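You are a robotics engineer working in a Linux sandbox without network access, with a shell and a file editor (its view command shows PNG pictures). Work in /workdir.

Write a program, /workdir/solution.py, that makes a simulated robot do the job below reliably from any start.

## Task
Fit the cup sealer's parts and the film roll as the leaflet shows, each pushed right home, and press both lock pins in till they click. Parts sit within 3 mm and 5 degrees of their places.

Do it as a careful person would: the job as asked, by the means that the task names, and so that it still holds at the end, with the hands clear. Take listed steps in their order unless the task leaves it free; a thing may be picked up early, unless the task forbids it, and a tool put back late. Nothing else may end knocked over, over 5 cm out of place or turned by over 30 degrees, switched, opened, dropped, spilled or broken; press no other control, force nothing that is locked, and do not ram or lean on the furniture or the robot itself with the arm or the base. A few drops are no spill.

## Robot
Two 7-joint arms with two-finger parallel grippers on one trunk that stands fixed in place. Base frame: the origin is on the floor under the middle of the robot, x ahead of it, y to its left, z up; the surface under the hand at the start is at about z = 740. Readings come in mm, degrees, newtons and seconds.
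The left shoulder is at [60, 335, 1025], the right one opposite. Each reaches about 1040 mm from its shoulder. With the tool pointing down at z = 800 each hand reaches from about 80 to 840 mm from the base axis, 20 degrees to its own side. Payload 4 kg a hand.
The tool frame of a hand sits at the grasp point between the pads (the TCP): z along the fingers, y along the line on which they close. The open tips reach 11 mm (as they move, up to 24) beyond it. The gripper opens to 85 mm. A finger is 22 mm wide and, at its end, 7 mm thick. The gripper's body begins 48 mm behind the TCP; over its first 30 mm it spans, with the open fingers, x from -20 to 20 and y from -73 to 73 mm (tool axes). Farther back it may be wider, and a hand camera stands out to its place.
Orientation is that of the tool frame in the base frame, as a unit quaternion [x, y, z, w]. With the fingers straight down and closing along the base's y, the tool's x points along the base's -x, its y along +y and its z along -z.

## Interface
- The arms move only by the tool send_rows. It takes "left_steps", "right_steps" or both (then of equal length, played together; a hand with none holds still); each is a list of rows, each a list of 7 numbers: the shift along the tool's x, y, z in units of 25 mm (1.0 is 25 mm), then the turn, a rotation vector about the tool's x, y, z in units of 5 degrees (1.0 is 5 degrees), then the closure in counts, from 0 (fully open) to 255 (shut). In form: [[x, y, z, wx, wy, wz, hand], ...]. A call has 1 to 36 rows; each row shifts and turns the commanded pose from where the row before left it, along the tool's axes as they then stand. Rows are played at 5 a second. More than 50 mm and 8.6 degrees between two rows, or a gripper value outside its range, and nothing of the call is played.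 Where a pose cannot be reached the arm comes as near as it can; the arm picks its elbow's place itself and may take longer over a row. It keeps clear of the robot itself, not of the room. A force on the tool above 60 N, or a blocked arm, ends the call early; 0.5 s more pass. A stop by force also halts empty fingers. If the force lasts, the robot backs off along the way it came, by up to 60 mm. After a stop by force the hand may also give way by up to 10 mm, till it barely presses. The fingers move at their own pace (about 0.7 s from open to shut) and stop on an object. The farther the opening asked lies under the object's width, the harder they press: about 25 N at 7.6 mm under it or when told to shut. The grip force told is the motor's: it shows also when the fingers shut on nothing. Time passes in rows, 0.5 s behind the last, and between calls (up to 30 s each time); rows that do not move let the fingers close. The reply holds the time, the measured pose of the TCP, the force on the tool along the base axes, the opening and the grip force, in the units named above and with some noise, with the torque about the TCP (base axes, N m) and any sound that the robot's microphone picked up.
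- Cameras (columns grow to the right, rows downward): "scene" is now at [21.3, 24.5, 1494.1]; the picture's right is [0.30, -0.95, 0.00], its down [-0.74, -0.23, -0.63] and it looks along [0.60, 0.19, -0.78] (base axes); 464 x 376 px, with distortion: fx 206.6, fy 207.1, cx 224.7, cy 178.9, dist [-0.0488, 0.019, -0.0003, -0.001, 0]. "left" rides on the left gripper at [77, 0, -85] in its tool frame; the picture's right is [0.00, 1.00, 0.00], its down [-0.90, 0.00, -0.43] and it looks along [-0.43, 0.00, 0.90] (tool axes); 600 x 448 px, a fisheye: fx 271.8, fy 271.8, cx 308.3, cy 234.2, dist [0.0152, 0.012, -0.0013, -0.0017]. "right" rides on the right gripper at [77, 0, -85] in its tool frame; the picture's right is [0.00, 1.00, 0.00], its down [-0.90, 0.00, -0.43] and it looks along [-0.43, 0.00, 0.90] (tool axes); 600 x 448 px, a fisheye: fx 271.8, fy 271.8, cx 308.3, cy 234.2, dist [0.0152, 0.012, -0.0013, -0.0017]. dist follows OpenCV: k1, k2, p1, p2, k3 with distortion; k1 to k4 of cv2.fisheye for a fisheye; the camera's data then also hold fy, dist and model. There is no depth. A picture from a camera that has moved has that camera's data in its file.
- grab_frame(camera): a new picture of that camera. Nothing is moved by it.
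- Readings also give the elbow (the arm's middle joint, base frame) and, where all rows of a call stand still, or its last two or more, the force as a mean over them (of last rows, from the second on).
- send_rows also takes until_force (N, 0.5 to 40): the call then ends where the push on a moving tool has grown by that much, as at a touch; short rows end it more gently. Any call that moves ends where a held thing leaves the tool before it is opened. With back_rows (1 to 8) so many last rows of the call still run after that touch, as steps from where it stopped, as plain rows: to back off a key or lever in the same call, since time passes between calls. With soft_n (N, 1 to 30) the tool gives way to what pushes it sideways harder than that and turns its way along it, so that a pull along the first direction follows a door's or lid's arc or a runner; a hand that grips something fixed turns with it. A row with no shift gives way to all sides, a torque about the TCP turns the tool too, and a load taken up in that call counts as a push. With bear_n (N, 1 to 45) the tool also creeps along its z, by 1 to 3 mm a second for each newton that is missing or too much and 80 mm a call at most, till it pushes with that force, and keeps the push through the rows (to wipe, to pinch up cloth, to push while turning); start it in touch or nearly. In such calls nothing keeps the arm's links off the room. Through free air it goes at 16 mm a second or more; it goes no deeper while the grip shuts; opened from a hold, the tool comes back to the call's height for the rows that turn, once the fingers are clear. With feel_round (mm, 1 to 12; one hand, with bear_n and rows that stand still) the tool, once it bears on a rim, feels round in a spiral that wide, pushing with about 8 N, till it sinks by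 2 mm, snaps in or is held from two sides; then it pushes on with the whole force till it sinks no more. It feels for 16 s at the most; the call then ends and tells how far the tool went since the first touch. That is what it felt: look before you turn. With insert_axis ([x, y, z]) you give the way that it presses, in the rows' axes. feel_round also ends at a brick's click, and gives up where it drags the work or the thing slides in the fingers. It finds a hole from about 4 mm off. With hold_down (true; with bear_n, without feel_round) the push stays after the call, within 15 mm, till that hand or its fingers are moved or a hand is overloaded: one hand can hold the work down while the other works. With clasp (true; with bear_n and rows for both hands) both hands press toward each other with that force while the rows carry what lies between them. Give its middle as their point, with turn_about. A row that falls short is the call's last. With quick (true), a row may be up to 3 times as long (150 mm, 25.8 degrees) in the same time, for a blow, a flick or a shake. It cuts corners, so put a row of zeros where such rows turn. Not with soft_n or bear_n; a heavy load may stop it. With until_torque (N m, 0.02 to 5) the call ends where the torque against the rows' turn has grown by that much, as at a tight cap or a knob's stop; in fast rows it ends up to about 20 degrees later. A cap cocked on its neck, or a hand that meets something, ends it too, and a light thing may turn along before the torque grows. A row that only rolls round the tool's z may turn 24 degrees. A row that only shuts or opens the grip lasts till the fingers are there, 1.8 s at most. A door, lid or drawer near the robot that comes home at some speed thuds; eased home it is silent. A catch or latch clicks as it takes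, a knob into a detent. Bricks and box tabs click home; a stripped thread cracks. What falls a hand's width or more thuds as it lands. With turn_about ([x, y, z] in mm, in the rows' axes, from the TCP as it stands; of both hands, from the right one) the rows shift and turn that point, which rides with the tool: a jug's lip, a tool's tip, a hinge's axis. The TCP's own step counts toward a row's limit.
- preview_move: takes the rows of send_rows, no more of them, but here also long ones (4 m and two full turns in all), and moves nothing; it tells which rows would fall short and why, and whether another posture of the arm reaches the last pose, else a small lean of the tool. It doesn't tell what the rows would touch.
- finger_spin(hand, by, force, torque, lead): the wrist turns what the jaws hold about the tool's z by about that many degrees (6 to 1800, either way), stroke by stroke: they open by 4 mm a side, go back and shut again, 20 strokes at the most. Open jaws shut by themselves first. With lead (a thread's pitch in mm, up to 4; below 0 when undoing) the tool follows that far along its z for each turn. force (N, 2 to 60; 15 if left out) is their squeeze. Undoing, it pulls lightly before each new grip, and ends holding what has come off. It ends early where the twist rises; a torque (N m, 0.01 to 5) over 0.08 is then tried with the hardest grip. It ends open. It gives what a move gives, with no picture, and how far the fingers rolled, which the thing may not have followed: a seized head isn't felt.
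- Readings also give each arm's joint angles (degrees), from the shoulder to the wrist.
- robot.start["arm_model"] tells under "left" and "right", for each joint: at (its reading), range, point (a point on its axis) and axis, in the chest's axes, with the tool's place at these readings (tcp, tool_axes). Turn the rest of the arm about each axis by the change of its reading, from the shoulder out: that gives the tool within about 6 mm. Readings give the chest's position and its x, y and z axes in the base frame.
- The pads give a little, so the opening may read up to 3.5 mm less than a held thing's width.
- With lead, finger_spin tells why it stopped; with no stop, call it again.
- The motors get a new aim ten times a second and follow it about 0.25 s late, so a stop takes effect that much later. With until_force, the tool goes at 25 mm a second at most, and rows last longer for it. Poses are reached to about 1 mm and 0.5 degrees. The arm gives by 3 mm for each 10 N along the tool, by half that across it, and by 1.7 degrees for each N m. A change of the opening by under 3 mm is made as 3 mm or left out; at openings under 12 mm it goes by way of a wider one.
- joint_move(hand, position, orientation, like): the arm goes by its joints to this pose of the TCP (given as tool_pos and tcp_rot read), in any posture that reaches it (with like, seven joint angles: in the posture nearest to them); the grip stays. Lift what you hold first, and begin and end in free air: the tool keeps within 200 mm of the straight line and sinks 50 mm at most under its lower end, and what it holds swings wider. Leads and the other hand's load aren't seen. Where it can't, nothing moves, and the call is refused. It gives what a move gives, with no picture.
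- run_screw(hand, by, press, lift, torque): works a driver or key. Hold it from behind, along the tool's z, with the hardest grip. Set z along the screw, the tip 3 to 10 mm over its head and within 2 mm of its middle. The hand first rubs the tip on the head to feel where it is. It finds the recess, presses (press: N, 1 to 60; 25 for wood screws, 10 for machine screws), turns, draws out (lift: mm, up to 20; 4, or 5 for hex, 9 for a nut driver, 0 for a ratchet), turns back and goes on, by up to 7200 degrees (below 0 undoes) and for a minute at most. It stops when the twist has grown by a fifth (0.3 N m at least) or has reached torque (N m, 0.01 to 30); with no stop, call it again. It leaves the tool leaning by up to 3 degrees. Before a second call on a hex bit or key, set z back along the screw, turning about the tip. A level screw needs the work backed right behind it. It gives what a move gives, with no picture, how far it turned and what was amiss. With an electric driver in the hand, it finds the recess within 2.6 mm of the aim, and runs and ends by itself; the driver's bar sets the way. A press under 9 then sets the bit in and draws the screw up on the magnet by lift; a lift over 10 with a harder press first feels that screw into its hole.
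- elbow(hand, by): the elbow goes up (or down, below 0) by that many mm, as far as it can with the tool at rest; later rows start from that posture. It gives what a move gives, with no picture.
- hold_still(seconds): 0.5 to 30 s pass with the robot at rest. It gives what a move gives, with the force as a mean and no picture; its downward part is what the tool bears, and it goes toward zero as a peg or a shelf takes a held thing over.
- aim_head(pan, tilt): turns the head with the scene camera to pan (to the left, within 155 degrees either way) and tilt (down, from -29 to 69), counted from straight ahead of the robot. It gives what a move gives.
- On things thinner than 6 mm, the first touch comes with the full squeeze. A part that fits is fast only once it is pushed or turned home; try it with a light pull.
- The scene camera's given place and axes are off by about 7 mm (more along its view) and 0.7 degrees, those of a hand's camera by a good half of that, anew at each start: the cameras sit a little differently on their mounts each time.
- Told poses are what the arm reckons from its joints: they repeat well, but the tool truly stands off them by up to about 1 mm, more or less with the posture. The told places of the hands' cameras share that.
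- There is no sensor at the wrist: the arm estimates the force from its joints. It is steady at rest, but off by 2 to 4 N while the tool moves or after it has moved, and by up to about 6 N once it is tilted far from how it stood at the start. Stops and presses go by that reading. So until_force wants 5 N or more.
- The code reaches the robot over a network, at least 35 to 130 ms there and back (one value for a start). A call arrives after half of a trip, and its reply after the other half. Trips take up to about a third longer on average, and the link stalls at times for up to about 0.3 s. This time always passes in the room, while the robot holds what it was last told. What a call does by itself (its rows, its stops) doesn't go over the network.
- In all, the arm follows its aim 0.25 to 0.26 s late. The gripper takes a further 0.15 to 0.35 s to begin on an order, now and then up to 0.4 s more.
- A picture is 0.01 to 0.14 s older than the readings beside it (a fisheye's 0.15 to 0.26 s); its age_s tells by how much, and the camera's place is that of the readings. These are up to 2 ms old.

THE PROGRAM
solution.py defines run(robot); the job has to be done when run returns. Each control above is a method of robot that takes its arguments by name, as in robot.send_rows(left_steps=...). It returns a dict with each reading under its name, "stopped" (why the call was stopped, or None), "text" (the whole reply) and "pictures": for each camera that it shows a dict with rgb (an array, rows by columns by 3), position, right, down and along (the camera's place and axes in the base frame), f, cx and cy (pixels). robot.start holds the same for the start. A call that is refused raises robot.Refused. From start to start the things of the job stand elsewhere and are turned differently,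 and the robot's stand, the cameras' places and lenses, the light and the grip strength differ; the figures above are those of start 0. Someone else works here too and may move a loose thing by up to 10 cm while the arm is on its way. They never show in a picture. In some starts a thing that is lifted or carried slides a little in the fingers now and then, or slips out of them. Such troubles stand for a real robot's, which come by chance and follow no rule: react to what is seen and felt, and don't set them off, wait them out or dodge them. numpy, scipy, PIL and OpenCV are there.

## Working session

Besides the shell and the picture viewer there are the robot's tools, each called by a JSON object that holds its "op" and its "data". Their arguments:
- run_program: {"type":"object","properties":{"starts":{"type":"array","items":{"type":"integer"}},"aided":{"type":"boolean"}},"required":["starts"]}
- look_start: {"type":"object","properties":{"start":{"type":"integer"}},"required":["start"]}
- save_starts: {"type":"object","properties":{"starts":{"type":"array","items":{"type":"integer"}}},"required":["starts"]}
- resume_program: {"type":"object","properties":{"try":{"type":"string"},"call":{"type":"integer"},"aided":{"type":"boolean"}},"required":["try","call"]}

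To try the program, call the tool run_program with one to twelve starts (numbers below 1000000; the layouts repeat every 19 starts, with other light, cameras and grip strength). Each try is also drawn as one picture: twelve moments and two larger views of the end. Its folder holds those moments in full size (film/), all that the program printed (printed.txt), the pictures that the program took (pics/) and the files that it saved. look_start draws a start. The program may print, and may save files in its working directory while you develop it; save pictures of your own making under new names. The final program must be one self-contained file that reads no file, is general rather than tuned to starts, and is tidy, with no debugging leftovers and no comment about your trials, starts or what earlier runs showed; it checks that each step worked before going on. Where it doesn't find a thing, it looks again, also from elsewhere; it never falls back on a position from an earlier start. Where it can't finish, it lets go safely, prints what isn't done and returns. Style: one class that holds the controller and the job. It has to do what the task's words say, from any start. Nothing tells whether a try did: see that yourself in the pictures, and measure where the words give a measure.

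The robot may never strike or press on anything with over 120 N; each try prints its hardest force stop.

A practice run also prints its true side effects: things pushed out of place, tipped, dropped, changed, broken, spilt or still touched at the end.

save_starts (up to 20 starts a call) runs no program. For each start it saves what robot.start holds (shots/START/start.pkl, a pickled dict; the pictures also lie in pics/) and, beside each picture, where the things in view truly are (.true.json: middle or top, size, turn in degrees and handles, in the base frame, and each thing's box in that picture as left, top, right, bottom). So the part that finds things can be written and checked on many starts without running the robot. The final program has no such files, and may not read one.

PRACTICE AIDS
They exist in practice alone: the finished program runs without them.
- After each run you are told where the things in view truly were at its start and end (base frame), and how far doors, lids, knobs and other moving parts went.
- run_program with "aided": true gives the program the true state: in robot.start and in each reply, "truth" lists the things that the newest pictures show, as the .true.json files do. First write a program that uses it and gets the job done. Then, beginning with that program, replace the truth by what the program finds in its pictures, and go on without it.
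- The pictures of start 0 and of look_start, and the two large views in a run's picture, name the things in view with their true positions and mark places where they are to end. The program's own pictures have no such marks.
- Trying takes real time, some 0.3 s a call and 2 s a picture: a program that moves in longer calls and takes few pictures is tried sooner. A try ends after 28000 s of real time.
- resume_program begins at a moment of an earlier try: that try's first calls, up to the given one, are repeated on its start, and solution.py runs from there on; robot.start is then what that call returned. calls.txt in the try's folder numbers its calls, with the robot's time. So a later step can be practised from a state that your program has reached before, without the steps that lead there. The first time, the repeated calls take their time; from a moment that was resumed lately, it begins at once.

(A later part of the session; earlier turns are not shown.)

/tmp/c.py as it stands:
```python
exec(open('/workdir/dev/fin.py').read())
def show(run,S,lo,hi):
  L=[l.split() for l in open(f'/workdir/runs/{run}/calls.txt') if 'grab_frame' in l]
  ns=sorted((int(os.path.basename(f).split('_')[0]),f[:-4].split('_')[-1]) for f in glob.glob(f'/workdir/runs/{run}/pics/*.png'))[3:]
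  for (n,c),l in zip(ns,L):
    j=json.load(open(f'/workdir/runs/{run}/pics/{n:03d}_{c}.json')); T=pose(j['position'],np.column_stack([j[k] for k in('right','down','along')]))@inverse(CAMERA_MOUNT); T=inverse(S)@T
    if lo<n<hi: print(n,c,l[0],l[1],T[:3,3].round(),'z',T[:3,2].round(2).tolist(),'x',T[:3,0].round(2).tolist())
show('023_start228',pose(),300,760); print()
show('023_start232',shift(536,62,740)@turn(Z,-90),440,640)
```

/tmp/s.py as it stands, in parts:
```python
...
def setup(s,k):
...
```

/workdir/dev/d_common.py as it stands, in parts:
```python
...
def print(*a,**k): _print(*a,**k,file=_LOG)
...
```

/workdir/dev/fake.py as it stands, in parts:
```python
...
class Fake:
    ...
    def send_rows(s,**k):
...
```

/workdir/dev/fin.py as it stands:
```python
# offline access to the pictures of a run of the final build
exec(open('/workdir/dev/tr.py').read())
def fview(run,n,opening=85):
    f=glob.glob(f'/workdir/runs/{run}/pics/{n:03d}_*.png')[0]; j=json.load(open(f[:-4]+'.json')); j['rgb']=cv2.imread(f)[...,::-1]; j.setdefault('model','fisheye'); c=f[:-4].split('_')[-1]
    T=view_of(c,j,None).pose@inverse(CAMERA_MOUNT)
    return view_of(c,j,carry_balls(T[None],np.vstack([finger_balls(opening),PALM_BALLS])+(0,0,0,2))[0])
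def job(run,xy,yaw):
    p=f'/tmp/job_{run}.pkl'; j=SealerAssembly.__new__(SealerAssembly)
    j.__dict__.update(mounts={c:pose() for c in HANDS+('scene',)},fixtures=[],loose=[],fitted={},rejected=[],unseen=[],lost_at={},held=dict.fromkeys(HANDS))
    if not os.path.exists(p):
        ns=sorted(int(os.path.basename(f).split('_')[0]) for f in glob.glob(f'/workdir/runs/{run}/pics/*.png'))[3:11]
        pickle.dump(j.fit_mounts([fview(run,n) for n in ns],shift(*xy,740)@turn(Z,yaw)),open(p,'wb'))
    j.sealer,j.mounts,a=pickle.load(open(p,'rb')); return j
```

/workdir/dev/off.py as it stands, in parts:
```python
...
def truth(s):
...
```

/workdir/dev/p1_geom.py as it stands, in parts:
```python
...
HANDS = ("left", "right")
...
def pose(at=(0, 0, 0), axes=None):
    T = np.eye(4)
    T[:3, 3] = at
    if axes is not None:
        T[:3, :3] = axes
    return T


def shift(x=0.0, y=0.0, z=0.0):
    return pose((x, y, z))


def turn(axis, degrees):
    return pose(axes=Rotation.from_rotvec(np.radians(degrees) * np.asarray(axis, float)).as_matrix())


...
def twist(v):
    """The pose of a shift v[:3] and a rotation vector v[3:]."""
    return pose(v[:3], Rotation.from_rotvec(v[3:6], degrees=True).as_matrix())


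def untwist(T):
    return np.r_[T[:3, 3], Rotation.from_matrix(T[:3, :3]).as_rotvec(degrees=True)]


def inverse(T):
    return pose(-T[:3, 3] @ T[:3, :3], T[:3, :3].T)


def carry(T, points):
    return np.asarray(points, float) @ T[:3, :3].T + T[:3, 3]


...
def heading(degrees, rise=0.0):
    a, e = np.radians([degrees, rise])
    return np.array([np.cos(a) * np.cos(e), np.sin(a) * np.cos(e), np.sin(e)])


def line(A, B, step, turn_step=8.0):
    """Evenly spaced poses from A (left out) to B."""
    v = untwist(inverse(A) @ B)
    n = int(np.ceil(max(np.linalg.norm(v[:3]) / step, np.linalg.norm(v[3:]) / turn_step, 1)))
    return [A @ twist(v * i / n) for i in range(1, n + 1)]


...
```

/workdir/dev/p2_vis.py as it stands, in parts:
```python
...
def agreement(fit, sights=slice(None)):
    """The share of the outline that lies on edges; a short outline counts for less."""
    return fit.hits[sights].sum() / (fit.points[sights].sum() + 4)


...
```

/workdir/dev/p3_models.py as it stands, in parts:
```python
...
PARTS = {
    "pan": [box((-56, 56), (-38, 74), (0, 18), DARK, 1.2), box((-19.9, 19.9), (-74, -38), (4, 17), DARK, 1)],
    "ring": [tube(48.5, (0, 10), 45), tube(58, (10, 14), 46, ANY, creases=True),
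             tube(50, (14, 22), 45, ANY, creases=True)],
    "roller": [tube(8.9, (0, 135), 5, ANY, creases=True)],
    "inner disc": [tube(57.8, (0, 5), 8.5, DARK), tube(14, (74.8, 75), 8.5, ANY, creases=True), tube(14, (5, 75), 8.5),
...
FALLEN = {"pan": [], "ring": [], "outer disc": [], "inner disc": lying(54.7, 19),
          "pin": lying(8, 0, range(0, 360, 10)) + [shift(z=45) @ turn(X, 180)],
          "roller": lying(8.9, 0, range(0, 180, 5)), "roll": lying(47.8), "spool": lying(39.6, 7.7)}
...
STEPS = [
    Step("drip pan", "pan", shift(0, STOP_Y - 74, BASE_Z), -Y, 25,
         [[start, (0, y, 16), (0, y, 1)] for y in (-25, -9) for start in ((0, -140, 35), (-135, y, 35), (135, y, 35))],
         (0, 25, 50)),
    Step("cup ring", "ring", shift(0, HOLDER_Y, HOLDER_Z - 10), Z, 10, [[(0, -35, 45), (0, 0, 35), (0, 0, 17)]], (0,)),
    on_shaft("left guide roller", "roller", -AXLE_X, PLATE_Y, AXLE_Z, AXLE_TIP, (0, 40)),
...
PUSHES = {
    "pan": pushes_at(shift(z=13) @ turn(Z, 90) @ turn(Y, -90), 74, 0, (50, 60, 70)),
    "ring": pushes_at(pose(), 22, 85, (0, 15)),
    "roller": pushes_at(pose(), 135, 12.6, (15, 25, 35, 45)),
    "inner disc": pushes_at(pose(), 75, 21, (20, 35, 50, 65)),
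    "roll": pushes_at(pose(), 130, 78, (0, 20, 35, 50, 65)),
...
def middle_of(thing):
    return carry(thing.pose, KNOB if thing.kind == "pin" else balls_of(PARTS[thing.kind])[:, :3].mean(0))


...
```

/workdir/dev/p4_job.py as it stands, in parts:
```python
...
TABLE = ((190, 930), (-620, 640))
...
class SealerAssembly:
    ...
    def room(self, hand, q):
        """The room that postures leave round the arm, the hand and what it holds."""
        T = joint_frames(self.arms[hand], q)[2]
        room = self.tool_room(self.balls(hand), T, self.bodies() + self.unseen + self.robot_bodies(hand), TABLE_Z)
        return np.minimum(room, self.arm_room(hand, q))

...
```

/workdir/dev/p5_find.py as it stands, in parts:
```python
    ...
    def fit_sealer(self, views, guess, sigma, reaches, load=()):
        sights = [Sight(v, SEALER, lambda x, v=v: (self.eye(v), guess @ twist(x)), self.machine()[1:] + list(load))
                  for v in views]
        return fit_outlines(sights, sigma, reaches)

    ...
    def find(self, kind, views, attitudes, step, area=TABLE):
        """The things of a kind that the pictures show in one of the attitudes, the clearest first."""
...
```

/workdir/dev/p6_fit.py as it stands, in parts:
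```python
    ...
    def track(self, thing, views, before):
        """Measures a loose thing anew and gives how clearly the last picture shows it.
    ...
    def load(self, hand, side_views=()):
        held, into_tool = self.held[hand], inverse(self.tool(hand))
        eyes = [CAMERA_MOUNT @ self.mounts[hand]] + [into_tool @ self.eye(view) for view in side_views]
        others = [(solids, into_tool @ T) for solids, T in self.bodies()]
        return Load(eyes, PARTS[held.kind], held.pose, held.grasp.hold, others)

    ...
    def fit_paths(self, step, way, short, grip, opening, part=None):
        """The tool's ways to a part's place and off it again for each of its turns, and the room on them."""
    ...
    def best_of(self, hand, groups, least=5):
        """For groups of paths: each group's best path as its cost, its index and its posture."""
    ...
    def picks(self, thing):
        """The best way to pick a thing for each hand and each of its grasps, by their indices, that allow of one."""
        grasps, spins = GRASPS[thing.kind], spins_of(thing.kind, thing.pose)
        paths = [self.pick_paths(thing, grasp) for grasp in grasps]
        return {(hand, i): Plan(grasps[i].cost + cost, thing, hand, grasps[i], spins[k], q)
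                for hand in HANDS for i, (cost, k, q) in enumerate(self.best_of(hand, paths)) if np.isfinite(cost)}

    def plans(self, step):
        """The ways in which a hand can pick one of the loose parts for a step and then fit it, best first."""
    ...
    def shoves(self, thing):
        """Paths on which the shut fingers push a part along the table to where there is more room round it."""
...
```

View /workdir/runs/023_start228/pics/489_right.png

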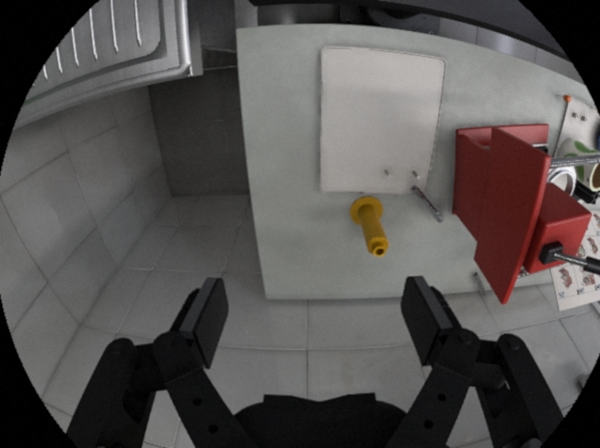

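View /workdir/runs/023_start228/pics/459_right.png

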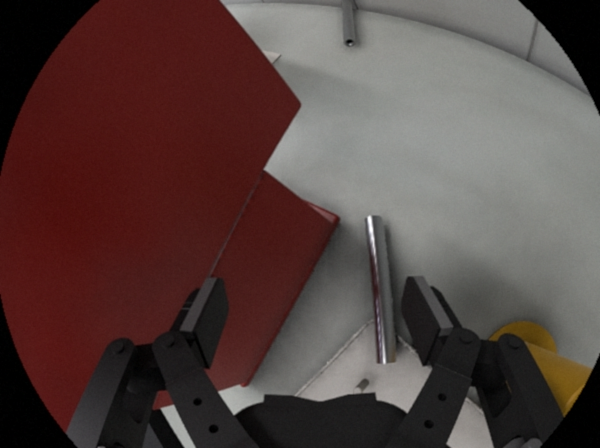

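View /workdir/runs/023_start228/pics/594_right.png

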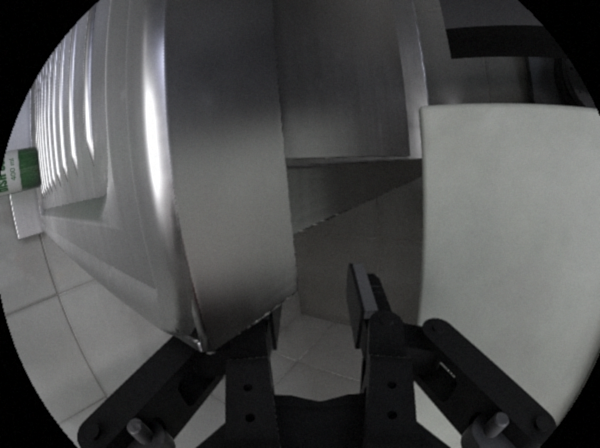

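```bash
cd /workdir/dev; cat off.py | head -60; python - <<'E'
import json,glob
import numpy as np
rows=[]
for s in range(19):
    seen={}
    for f in glob.glob(f'/workdir/shots/{s}/**/*.true.json',recursive=True):
        j=json.load(open(f))
        for t in (j if isinstance(j,list) else j.get('things',j.values())):
            if isinstance(t,dict): seen[t.get('name')]=t
    if s==0: print(list(seen.values())[:3])
    ps=np.array([t.get('middle',t.get('top',[0,0,0])) for t in seen.values()])
    print(s,len(seen),ps[:,0].min(),ps[:,0].max(),ps[:,1].min(),ps[:,1].max())
E
```

```text
import json,pickle,sys,time
exec(''.join(open(f'/workdir/dev/{f}.py').read() for f in ('p1_geom','p2_vis','p3_models','p4_job','p5_find','p6_fit')))
np.set_printoptions(precision=1,suppress=True,linewidth=170)
KIND={'cup sealer':'sealer','drip pan':'pan','cup ring':'ring','guide roller':'roller','inner reel disc':'inner disc','sealing film roll':'roll','outer reel disc':'outer disc','take-up spool':'spool','lock pin':'pin'}
def truth(s):
    seen={}
    for c in ['scene','left','right']:
        for t in json.load(open(f'/workdir/shots/{s}/pics/000_{c}.true.json'))['things']: seen[(t['name'],tuple(t['centre']))]=t
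    out=[]
    for t in seen.values():
        if t['name'] not in KIND: continue
        c=t['centre']; T=pose((c[0],c[1],t['foot_top_z'][0]))@turn(Z,t['yaw'])
        if t['tilt']>45: T=pose(c)@turn(Z,t['yaw']-90)@turn(Y,90)@shift(0,0,-22.5)
        out.append((KIND[t['name']],T))
    return out
LEAF={0:(658,495,0),1:(664,388,0),2:(786,480,0),3:(709,446,0),4:(700,453,0),5:(657,445,0),6:(814,495,1),7:(682,444,-1),8:(676,360,1),10:(690,444,-5),11:(752,463,-5),17:(726,392,3)}
def leaflet(s):
    r=min([T for k,T in truth(s) if k=='roller'],key=lambda T:T[1,3]); x,y,a=LEAF.get(s,(r[0,3]+150,r[1,3]+675,0))
    return pose((x,y,740))@turn(Z,a)@shift(-67)@turn(Y,27)
def world(s):
    st=pickle.load(open(f'/workdir/shots/{s}/start.pkl','rb')); j=SealerAssembly(SimpleNamespace(start=dict(st))); tr=truth(s)
    j.sealer=[T for k,T in tr if k=='sealer'][0]; j.loose=[SimpleNamespace(kind=k,pose=T) for k,T in tr if k!='sealer']
    j.fixtures=[(LEAFLET,leaflet(s))]
    return j
if __name__=='__main__':
  for s in map(int,sys.argv[1:]):
    j=world(s); print('layout',s,j.sealer[:2,3],np.degrees(np.arctan2(j.sealer[1,0],j.sealer[0,0])).round())
    for h,sd in zip(HANDS,(1,-1)):
        q,c=j.postures_for(h,np.array([aimed((330,sd*560,1215),-Z,heading(a)) for a in range(0,360,45)])[:,None]); j.parked[h]=j.now[h+'_joint angles']=q[c.argmin()]
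    for step in STEPS:
        t0=time.time(); ths=[t for t in j.loose if t.kind==step.kind]; o=j.plans(step)
        if not o: print('  ',step.name,'NONE'); th=(ths or [None])[0]
        else:
            p=o[0]; th=p.thing; g=p.grasp.pose
            print(f'   {step.name:20s} {p.hand:5s} cost {p.cost:3.0f} tilt {angle(g[:3,2],-Z):2.0f} w {p.grasp.width:2.0f} cam {"up" if g[2,0]>0.01 else "dn"} n={sum(a.hand=="left" for a in o)},{sum(a.hand=="right" for a in o)} {time.time()-t0:.1f}s')
        j.loose=[t for t in j.loose if t is not th]; j.fitted[step.name]=SimpleNamespace(kind=step.kind,pose=step.home)
[{'name': 'cup sealer', 'centre': [523.0, 112.0, 938.0], 'size': [300.0, 280.0, 397.0], 'yaw': 176.0, 'tilt': 0, 'foot_top_z': [740.0, 1137.0], 'box': [104, 129, 355, 411]}, {'name': 'drip pan', 'centre': [348.0, -143.0, 755.0], 'size': [112.0, 148.0, 18.0], 'yaw': -90.0, 'tilt': 0, 'foot_top_z': [746.0, 764.0], 'box': [109, 85, 175, 152]}, {'name': 'cup ring', 'centre': [411.0, -263.0, 757.0], 'size': [116.0, 116.0, 22.0], 'yaw': -90.0, 'tilt': 0, 'foot_top_z': [746.0, 768.0], 'box': [78, 137, 117, 197]}]
0 9 0 0 0 0
1 10 0 0 0 0
2 10 0 0 0 0
3 9 0 0 0 0
4 9 0 0 0 0
5 9 0 0 0 0
6 10 0 0 0 0
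7 11 0 0 0 0
8 10 0 0 0 0
9 10 0 0 0 0
10 11 0 0 0 0
11 9 0 0 0 0
12 9 0 0 0 0
13 10 0 0 0 0
14 10 0 0 0 0
15 10 0 0 0 0
16 10 0 0 0 0
17 9 0 0 0 0
18 9 0 0 0 0
```

```bash
cd /workdir/dev; export OMP_NUM_THREADS=1 OPENBLAS_NUM_THREADS=1; cat > /tmp/r228.py <<'E'
exec(open('/workdir/dev/fin.py').read())
exec(open('/tmp/s.py').read().split("if __name__=='__main__':\n  test")[0])
R='023_start228'; t0=time.time()
v=job(R,(523,112),176); print(untwist(v.sealer),time.time()-t0)
views=[fview(R,n) for n in (483,489,501,507)]
side=-np.sign(v.sealer[0,0]); G=v.sealer@shift(y=150)@turn(Z,13*side)@shift(y=-150)
f=v.fit_sealer(views,G,(12,12,.01,.01,.01,5),(14,12,8,5,3,2)); S=G@twist(f.x); print('sealer',S[:3,3],np.degrees(np.arctan2(S[1,0],S[0,0])),agreement(f))
j=setup(0,2); j.sealer=S; j.mounts=v.mounts; j.loose=[t for t in j.loose if t.kind!='roller']
print([(t.kind,t.pose[:3,3].round().tolist()) for t in j.loose])
for ns,spot in (((392,395,399),(510,-123)),((440,447,450),(720,173))):
    vs=[fview(R,n) for n in ns]; area=np.clip(np.array(spot)[:,None]+(-170,170),*np.transpose(TABLE)[...,None])
    fo=j.find('roller',vs,FALLEN['roller'],3,area); print(ns,[(middle_of(t).round().tolist(),t.pose[:3,2].round(2).tolist(),round(t.clear,2)) for t in fo],time.time()-t0)
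    if ns[0]==392: th=fo[0]
j.loose.append(th); print(j.track(th,[fview(R,459)],0),middle_of(th),th.pose[:3,2].round(2))
pickle.dump((S,th.pose,v.mounts),open('/tmp/r228.pkl','wb'))
step=STEPS[2]
for k in range(2):
    print('picks',{k:round(p.cost) for k,p in j.picks(th).items()},'plans',len(j.plans(step)),time.time()-t0)
    th.pose=th.pose@pose(2*PARTS['roller'][0].middle)@turn(X,180)
p=j.shoves(th); print(p and [j.best_of(h,[p])[0][:2] for h in HANDS],time.time()-t0)
E
timeout 150 python /tmp/r228.py > /tmp/r228.out 2>&1 &
cat > /tmp/pp.py <<'E'
exec(open('/tmp/s.py').read().split("if __name__=='__main__':\n  test")[0])
for s in range(19):
    tr=truth(s); P=np.array([T[:2,3] for k,T in tr]); print(s,P.min(0),P.max(0),len(P))
for s in (0,17):
  for turned in (0,1):
    j=setup(s,1); step=STEPS[0]; t0=time.time()
    if turned:
        side=-np.sign(j.sealer[0,0]); j.sealer=j.sealer@shift(y=150)@turn(Z,12*side)@shift(y=-150)
    part,pushes=j.fitted[step.name],PUSHES['pan']
    far=max(0,step.travel-pushes[0].pose[2,3]+15)
    for run_up in (30,10):
        groups=[j.fit_paths(step,[step.out*(far+run_up)],0,p.pose,p.opening,part) for p in pushes]
        print(s,turned,run_up,far,[g.room.max().round(1) for g in groups],{h:[round(float(b[0]),0) for b in j.best_of(h,groups)] for h in HANDS})
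    if turned:
        j=setup(s,0); j.sealer=j.sealer@shift(y=150)@turn(Z,12*side)@shift(y=-150); o=j.plans(step); print('  pan plans after turn',len(o),o and (o[0].cost,o[0].hand,o[0].grasp.pose[:3,3]))
    else:
        j=setup(s,0); o=j.plans(step); print('  pan plans',len(o),o and (o[0].cost,o[0].hand,o[0].grasp.pose[:3,3]))
E
timeout 150 python /tmp/pp.py; wait; cat /tmp/r228.out
```

```text
0 [ 268. -263.] [622. 512.] 11
1 [ 237.7 -379. ] [641. 408.] 11
2 [ 349. -275.] [621. 480.] 11
3 [ 277. -325.] [571. 459.] 11
4 [ 297. -350.] [722. 450.] 11
5 [ 254. -313.] [618. 430.] 11
6 [ 416. -390.] [682. 515.] 11
7 [ 246. -427.] [542. 448.] 11
8 [ 273. -379.] [521. 416.] 11
9 [ 278. -275.] [547. 492.] 11
10 [ 261. -325.] [521. 442.] 11
11 [ 294. -271.] [768. 519.] 11
12 [ 293. -325.] [531. 444.] 11
13 [ 300. -325.] [521. 449.] 11
14 [ 245. -276.] [643. 514.] 11
15 [ 285. -374.] [716. 380.] 11
16 [ 345. -313.] [800. 466.] 11
17 [ 332. -375.] [663. 392.] 11
18 [ 384. -349.] [789. 433.] 11
0 0 30 15.519533378724194 [np.float64(8.9), np.float64(1.0), np.float64(8.9), np.float64(3.8), np.float64(8.9), np.float64(8.9)] {'left': [39.0, inf, 39.0, inf, 37.0, 48.0], 'right': [inf, inf, inf, inf, inf, inf]}
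0 0 10 15.519533378724194 [np.float64(9.0), np.float64(-0.5), np.float64(11.2), np.float64(11.2), np.float64(11.1), np.float64(13.3)] {'left': [39.0, inf, 32.0, 41.0, 31.0, 35.0], 'right': [inf, inf, inf, inf, inf, inf]}
  pan plans 5 (np.float64(77.0684841057191), 'left', array([  0. , -62.3,  27.5]))
0 1 30 15.519533378724194 [np.float64(-25.2), np.float64(-25.2), np.float64(-21.3), np.float64(-21.3), np.float64(-12.3), np.float64(-13.9)] {'left': [inf, inf, inf, inf, inf, inf], 'right': [inf, inf, inf, inf, inf, inf]}
0 1 10 15.519533378724194 [np.float64(-25.2), np.float64(-25.2), np.float64(-21.3), np.float64(-21.3), np.float64(-12.3), np.float64(-13.9)] {'left': [inf, inf, inf, inf, inf, inf], 'right': [inf, inf, inf, inf, inf, inf]}
  pan plans after turn 8 (np.float64(155.73562135666367), 'right', array([ 45.9, -36.5,  29.1]))
17 0 30 15.519533378724194 [np.float64(1.9), np.float64(1.9), np.float64(1.9), np.float64(1.9), np.float64(1.9), np.float64(1.9)] {'left': [inf, inf, inf, inf, inf, inf], 'right': [inf, inf, inf, inf, inf, inf]}
17 0 10 15.519533378724194 [np.float64(9.0), np.float64(9.0), np.float64(11.2), np.float64(11.2), np.float64(11.1), np.float64(14.3)] {'left': [41.0, 50.0, 34.0, 45.0, 35.0, 36.0], 'right': [inf, inf, inf, inf, inf, inf]}
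  pan plans 3 (np.float64(85.69813349204813), 'left', array([  0. , -62.3,  27.5]))
17 1 30 15.519533378724194 [np.float64(-0.5), np.float64(-14.3), np.float64(2.7), np.float64(-5.6), np.float64(11.1), np.float64(14.3)] {'left': [inf, inf, inf, inf, 42.0, 43.0], 'right': [inf, inf, inf, inf, inf, inf]}
17 1 10 15.519533378724194 [np.float64(-1.2), np.float64(-14.3), np.float64(11.2), np.float64(-5.6), np.float64(11.1), np.float64(14.3)] {'left': [inf, inf, 53.0, inf, 37.0, 38.0], 'right': [inf, inf, inf, inf, inf, inf]}
  pan plans after turn 4 (np.float64(82.45499619405061), 'left', array([  0. , -63.6,  27.7]))
[521.6 111.9 740.3   0.   -0.  175.3] 3.601839780807495
sealer [483.6 122.2 740.3] -168.5280389333014 0.5267489711934157
[('inner disc', [501.0, 480.0, 746.0]), ('roll', [416.0, 360.0, 746.0]), ('outer disc', [327.0, 512.0, 746.0]), ('spool', [622.0, -218.0, 740.0]), ('pin', [268.0, 407.0, 746.0]), ('pin', [272.0, 257.0, 740.0])]
(392, 395, 399) [([599.0, -69.0, 751.0], [0.66, 0.76, 0.0], np.float64(0.52))] 21.31687092781067
(440, 447, 450) [([585.0, 364.0, 752.0], [-0.0, 1.0, -0.0], np.float64(0.71)), ([886.0, 218.0, 752.0], [0.71, 0.7, -0.0], np.float64(0.66))] 37.95402264595032
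0.5833333333333334 [595.6 -73.4 754.8] [ 0.7  0.8 -0. ]
picks {} plans 0 40.34783625602722
picks {('left', 8): 123, ('left', 9): 112, ('right', 8): 107, ('right', 9): 126} plans 0 41.640042543411255
[(np.float64(-22.575160277220718), np.int64(13)), (np.float64(-40.144990450985276), np.int64(22))] 44.86755323410034
```

```bash
cd /workdir/dev; export OMP_NUM_THREADS=1 OPENBLAS_NUM_THREADS=1; sed -n 412,425p ../runs/023_start228/calls.txt | tr '\n' ';'; echo; cat > /tmp/c2.py <<'E'
exec(open('/tmp/c.py').read().split("show('023")[0])
show('023_start228',shift(521.6,111.9,740)@turn(Z,175.3),60,300)
E
python /tmp/c2.py; awk '$1>=85 && $1<=200{printf "%s:%s:%s ",$1,$2,substr($4,1,4)}' ../runs/023_start228/calls.txt; echo;  cat ../runs/023_start226/printed.txt; cat ../runs/021_start209/printed.txt
```

```text
412 801.5 s joint_move;413 804.3 s joint_move;414 805.3 s hold_still;415 805.4 s grab_frame;416 809.2 s joint_move;417 811.3 s joint_move;418 813.8 s joint_move;419 815.5 s joint_move;420 818.1 s joint_move;421 820.7 s joint_move;422 823.2 s joint_move;423 824.2 s hold_still;424 824.3 s grab_frame;425 827.0 s joint_move;
71 left 55 154.3 [219. 271. 135.] z [-0.57, -0.04, -0.82] x [0.82, 0.06, -0.57]
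78 left 61 160.6 [217. 275.  79.] z [-0.57, -0.05, -0.82] x [0.82, 0.06, -0.57]
84 left 67 166.1 [217. 275.  48.] z [-0.57, -0.04, -0.82] x [0.82, 0.06, -0.57]
92 left 74 172.9 [217. 274.  34.] z [-0.57, -0.05, -0.82] x [0.82, 0.06, -0.57]
97 left 78 177.2 [217. 273. 134.] z [-0.57, -0.05, -0.82] x [0.82, 0.06, -0.57]
109 left 88 204.9 [   0. -293.   79.] z [0.0, 0.58, -0.82] x [-0.0, -0.82, -0.58]
121 left 98 225.3 [225. -29. 475.] z [-0.17, -0.01, -0.99] x [0.98, 0.08, -0.17]
129 right 105 238.7 [199. 289. 474.] z [-0.17, -0.01, -0.99] x [0.98, 0.08, -0.17]
137 left 112 253.4 [ 151. -226.  475.] z [-0.17, -0.02, -0.98] x [0.98, 0.08, -0.17]
145 right 119 266.2 [ 93. 471. 475.] z [-0.17, -0.01, -0.99] x [0.98, 0.08, -0.17]
157 left 130 306.6 [   0. -293.   79.] z [-0.0, 0.57, -0.82] x [-0.0, -0.82, -0.57]
163 left 135 313.7 [  -1. -313.   84.] z [-0.0, 0.21, -0.98] x [-0.0, -0.98, -0.21]
167 left 139 318.4 [  -1. -291.   82.] z [0.0, 0.45, -0.89] x [-0.0, -0.89, -0.45]
171 left 143 322.3 [  -1. -292.   80.] z [0.0, 0.54, -0.84] x [-0.0, -0.84, -0.54]
183 left 154 344.4 [204. 273. 141.] z [-0.1, -0.01, -0.99] x [0.99, 0.07, -0.1]
200 left 169 379.7 [216. 274. 134.] z [-0.42, -0.03, -0.91] x [-0.9, -0.07, 0.42]
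206 left 175 386.0 [212. 273.  79.] z [-0.42, -0.03, -0.91] x [-0.9, -0.07, 0.42]
213 left 181 391.5 [211. 273.  48.] z [-0.42, -0.03, -0.91] x [-0.9, -0.07, 0.42]
220 left 188 398.5 [211. 274.  34.] z [-0.42, -0.03, -0.91] x [-0.91, -0.06, 0.42]
224 left 192 402.6 [211. 274. 133.] z [-0.42, -0.03, -0.91] x [-0.91, -0.06, 0.42]
235 left 202 426.3 [  -1. -291.   79.] z [0.01, 0.42, -0.91] x [-0.0, 0.91, 0.42]
239 left 206 430.1 [  -0. -294.   83.] z [0.0, 0.46, -0.89] x [0.0, 0.89, 0.46]
246 left 212 439.5 [   0. -163.   63.] z [0.01, 0.47, -0.88] x [0.0, 0.88, 0.47]
275 left 239 487.7 [225. -29. 475.] z [-0.17, -0.01, -0.99] x [0.98, 0.08, -0.17]
281 right 245 498.7 [198. 289. 475.] z [-0.18, -0.02, -0.98] x [0.98, 0.08, -0.18]
288 left 252 511.8 [ 152. -226.  475.] z [-0.17, -0.02, -0.99] x [0.98, 0.08, -0.17]
295 right 258 520.9 [ 93. 471. 475.] z [-0.17, -0.02, -0.98] x [0.98, 0.08, -0.18]
85:202.3:join 86:203.8:join 87:204.8:hold 88:204.9:grab 89:206.2:send 90:208.7:join 91:210.8:join 92:213.6:join 93:216.2:join 94:218.9:join 95:221.6:join 96:224.2:join 97:225.3:hold 98:225.3:grab 99:228.0:join 100:231.0:join 101:233.6:join 102:235.6:join 103:237.6:join 104:238.7:hold 105:238.7:grab 106:241.4:join 107:244.6:join 108:247.1:join 109:249.7:join 110:252.3:join 111:253.3:hold 112:253.4:grab 113:255.5:join 114:257.5:join 115:259.9:join 116:262.5:join 117:265.1:join 118:266.1:hold 119:266.2:grab 120:268.2:join 121:270.2:join 122:292.3:join 123:294.7:join 124:297.2:join 125:299.6:join 126:301.8:join 127:304.0:join 128:305.5:join 129:306.6:hold 130:306.6:grab 131:309.1:send 132:311.1:join 133:312.6:join 134:313.7:hold 135:313.7:grab 136:315.6:send 137:317.3:join 138:318.4:hold 139:318.4:grab 140:319.9:send 141:321.2:join 142:322.3:hold 143:322.3:grab 144:324.9:send 145:329.1:join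 146:331.7:join 147:334.3:join 148:336.4:join 149:338.3:join 150:340.2:join 151:342.2:join 152:343.3:join 153:344.4:hold 154:344.4:grab 155:348.2:send 156:351.4:send 157:356.3:send 158:358.0:send 159:359.2:send 160:360.5:send 161:362.5:send 162:364.4:send 163:367.3:join 164:370.1:join 165:373.0:join 166:375.8:join 167:378.6:join 168:379.7:hold 169:379.7:grab 170:382.7:send 171:383.4:send 172:384.2:send 173:384.9:send 174:386.0:hold 175:386.0:grab 176:388.2:send 177:388.9:send 178:389.7:send 179:390.4:send 180:391.5:hold 181:391.5:grab 182:393.0:send 183:393.7:send 184:394.5:send 185:395.2:send 186:397.4:send 187:398.4:hold 188:398.5:grab 189:400.2:send 190:401.5:send 191:402.6:hold 192:402.6:grab 193:408.6:join 194:410.0:join 195:412.9:join 196:415.8:join 197:418.3:join 198:420.9:join 199:423.0:join 200:425.2:join 
All parts are fitted.
drip pan: the pan is not to be made out between the fingers
drip pan: the pan does not go in as it should
drip pan: the pan does not go in as it should
left guide roller: the roller slipped out of the left hand
right guide roller: the roller is no longer where it was seen
right guide roller: no hand finds a way to pick it and fit it
right guide roller: no hand finds a way to pick it and fit it
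right guide roller: no hand finds a way to pick it and fit it
right guide roller: no hand finds a way to pick it and fit it
right guide roller: the roller is no longer where it was seen
right guide roller: no hand finds a way to pick it and fit it
right guide roller: no hand finds a way to pick it and fit it
right guide roller: no hand finds a way to pick it and fit it
right guide roller: the fingers did not close on the roller as they should
right guide roller: the left hand met something on its way
right guide roller: the left hand met something on its way
Not done: right guide roller, inner reel disc, film roll, outer reel disc, take-up spool, left lock pin, right lock pin
```

```bash
cd /workdir/dev; awk '$1>=212 && $1<=239{printf "%s:%s:%s ",$1,$2,substr($4,1,4)}' ../runs/023_start228/calls.txt; echo; ls ../runs/023_start228/pics | awk -F_ '$1>=246 && $1<=276' | tr '\n' ' '; ls ../runs | tail -12
```

```text
212:439.5:grab 213:440.5:send 214:441.2:send 215:442.0:send 216:442.7:send 217:445.6:send 218:447.1:send 219:447.9:send 220:448.6:send 221:451.5:send 222:452.6:send 223:454.0:send 224:456.9:send 225:458.6:send 226:461.1:join 227:462.2:join 228:464.8:send 229:465.6:send 230:466.3:send 231:467.1:send 232:474.0:send 233:475.8:send 234:477.9:send 235:480.8:join 236:483.4:join 237:486.6:join 238:487.7:hold 239:487.7:grab 
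246_left.json 246_left.png 275_left.json 275_left.png 022_start223
022_start224
022_start225
022_start237
023_start226
023_start227
023_start228
023_start229
023_start230
023_start231
023_start232
023_start256
```

```bash
cd /workdir/dev; cmp ../solution.py bak/solution_023.py && echo same; cat p1_geom.py > ../solution.py; cat >> ../solution.py <<'E'

def run(robot):
    now=[robot.start]
    def tool(): return pose(now[0]["left_tool_pos"], Rotation.from_quat(now[0]["left_tcp_rot"]).as_matrix())
    def show(tag):
        seen={}
        for c in ("scene","left"):
            r=robot.grab_frame(camera=c); t=r.get("truth")
            t=t.get("things",t) if isinstance(t,dict) else t
            if isinstance(t,dict): t=[x for v in t.values() for x in (v.get("things") if isinstance(v,dict) else v)]
            for x in t: seen[x["name"]]=x
        s,p=seen.get("cup sealer"),seen.get("drip pan")
        print(tag,s and (s["centre"],s["yaw"],s["tilt"]),p and (p["centre"],p["yaw"],p["tilt"]),tool()[:3,3].round(1),now[0]["left_contact_force"])
        if s and p: print("    pan in sealer",carry(inverse(pose(s["centre"])@turn(Z,s["yaw"])),p["centre"]).round(1))
    def nudge(off,step,**o):
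        ps=[tool()]+list(line(tool(),pose(off)@tool(),step,step/3))
        rows=[[*(untwist(inverse(A)@B)/(25,25,25,5,5,5)).tolist(),255] for A,B in zip(ps,ps[1:])]
        now[0]=robot.send_rows(left_steps=rows,**o); print("   ",now[0]["stopped"])
    show("before")
    way=heading(175.3)
    for k in (50,15,15,15):
        nudge(way*k,3,until_force=25); show("drag")
    nudge(-30*way,6); show("back"); nudge(75*Z,10); show("up")
E
head -30 p1_geom.py | grep -n import
```

```text
same
2:from collections import namedtuple
3:from types import SimpleNamespace
5:import cv2
6:import numpy as np
7:from scipy import ndimage
8:from scipy.spatial.transform import Rotation
```

{"op": "resume_program", "data": {"try": "023_start228", "call": 231, "aided": true}}

```text
start 228: the program ran to its end; ended at 480 s after 20 calls; force stops 0; side effects: none; picture: runs/024_start228/film.png
truly, at the start (base frame, mm): cup sealer middle [523.0, 112.0, 938.0], turned 176.0 degrees; drip pan middle [348.0, -143.0, 755.0], turned -90.0 degrees; cup ring middle [411.0, -263.0, 757.0], turned -90.0 degrees; guide roller middle [516.0, -120.0, 813.0], turned -90.0 degrees; guide roller middle [516.0, -185.0, 813.0], turned -90.0 degrees; inner reel disc middle [501.0, 480.0, 783.0], turned -90.0 degrees; sealing film roll middle [416.0, 360.0, 811.0], turned -90.0 degrees; outer reel disc middle [327.0, 512.0, 767.0], turned -165.0 degrees; take-up spool middle [622.0, -218.0, 816.0], turned -135.0 degrees; lock pin middle [268.0, 407.0, 768.0], turned -75.0 degrees; lock pin middle [272.0, 257.0, 762.0], turned -148.0 degrees; right sealer tray middle [416.0, -205.0, 758.0], turned -90.0 degrees
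truly, at the end (base frame, mm): cup sealer middle [487.0, 123.0, 938.0], turned -169.0 degrees; drip pan middle [470.0, 214.0, 765.0], turned -169.0 degrees; cup ring middle [411.0, -263.0, 757.0], turned -90.0 degrees; guide roller middle [516.0, -120.0, 813.0], turned -90.0 degrees; guide roller middle [516.0, -185.0, 813.0], turned -90.0 degrees; inner reel disc middle [501.0, 480.0, 783.0], turned -90.0 degrees; sealing film roll middle [416.0, 360.0, 811.0], turned -90.0 degrees; outer reel disc middle [327.0, 512.0, 767.0], turned -165.0 degrees; take-up spool middle [622.0, -218.0, 816.0], turned -135.0 degrees; lock pin middle [268.0, 407.0, 768.0], turned -75.0 degrees; lock pin middle [272.0, 257.0, 762.0], turned -148.0 degrees; left sealer tray middle [416.0, 425.0, 751.0], turned -90.0 degrees; cup sealer leaflet middle [688.0, 496.0, 873.0], turned -89.0 degrees
before ([523.0, 112.0, 938.0], 176.0, 0) ([529.0, 201.0, 765.0], 176.0, 0) [525.3 181.3 887.5] [-2.1, -2.8, -0.5]
    pan in sealer [   0.2  -89.2 -173. ]
    None
drag ([516.0, 115.0, 938.0], 179.0, 0) ([517.0, 204.0, 765.0], 179.0, 0) [483.  185.7 891. ] [6.5, 1.2, 5.3]
    pan in sealer [   0.6  -89.  -173. ]
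    None
drag ([506.0, 118.0, 938.0], -177.0, 0) ([502.0, 209.0, 765.0], -177.0, 0) [468.2 187.5 891.1] [8.0, 2.9, 1.0]
    pan in sealer [  -0.8  -91.1 -173. ]
    None
drag ([497.0, 120.0, 938.0], -173.0, 0) ([486.0, 212.0, 765.0], -173.0, 0) [453.3 188.6 890.5] [7.1, 2.7, -0.6]
    pan in sealer [  -0.3  -92.7 -173. ]
    None
drag ([487.0, 123.0, 938.0], -169.0, 0) ([470.0, 214.0, 765.0], -169.0, 0) [439.  189.2 891.2] [10.6, 3.1, 3.6]
    pan in sealer [  -0.7  -92.6 -173. ]
    None
back ([487.0, 123.0, 938.0], -169.0, 0) ([470.0, 214.0, 765.0], -169.0, 0) [461.5 185.2 887.5] [-2.4, 2.1, -0.5]
    pan in sealer [  -0.7  -92.6 -173. ]
    None
up ([487.0, 123.0, 938.0], -169.0, 0) ([470.0, 214.0, 765.0], -169.0, 0) [462.2 185.9 963.4] [-3.3, 0.7, -2.8]
    pan in sealer [  -0.7  -92.6 -173. ]
```

```bash
cd /workdir; cp solution.py /tmp/probe.py; cp dev/bak/solution_023.py solution.py
```

```text
(no output)
```

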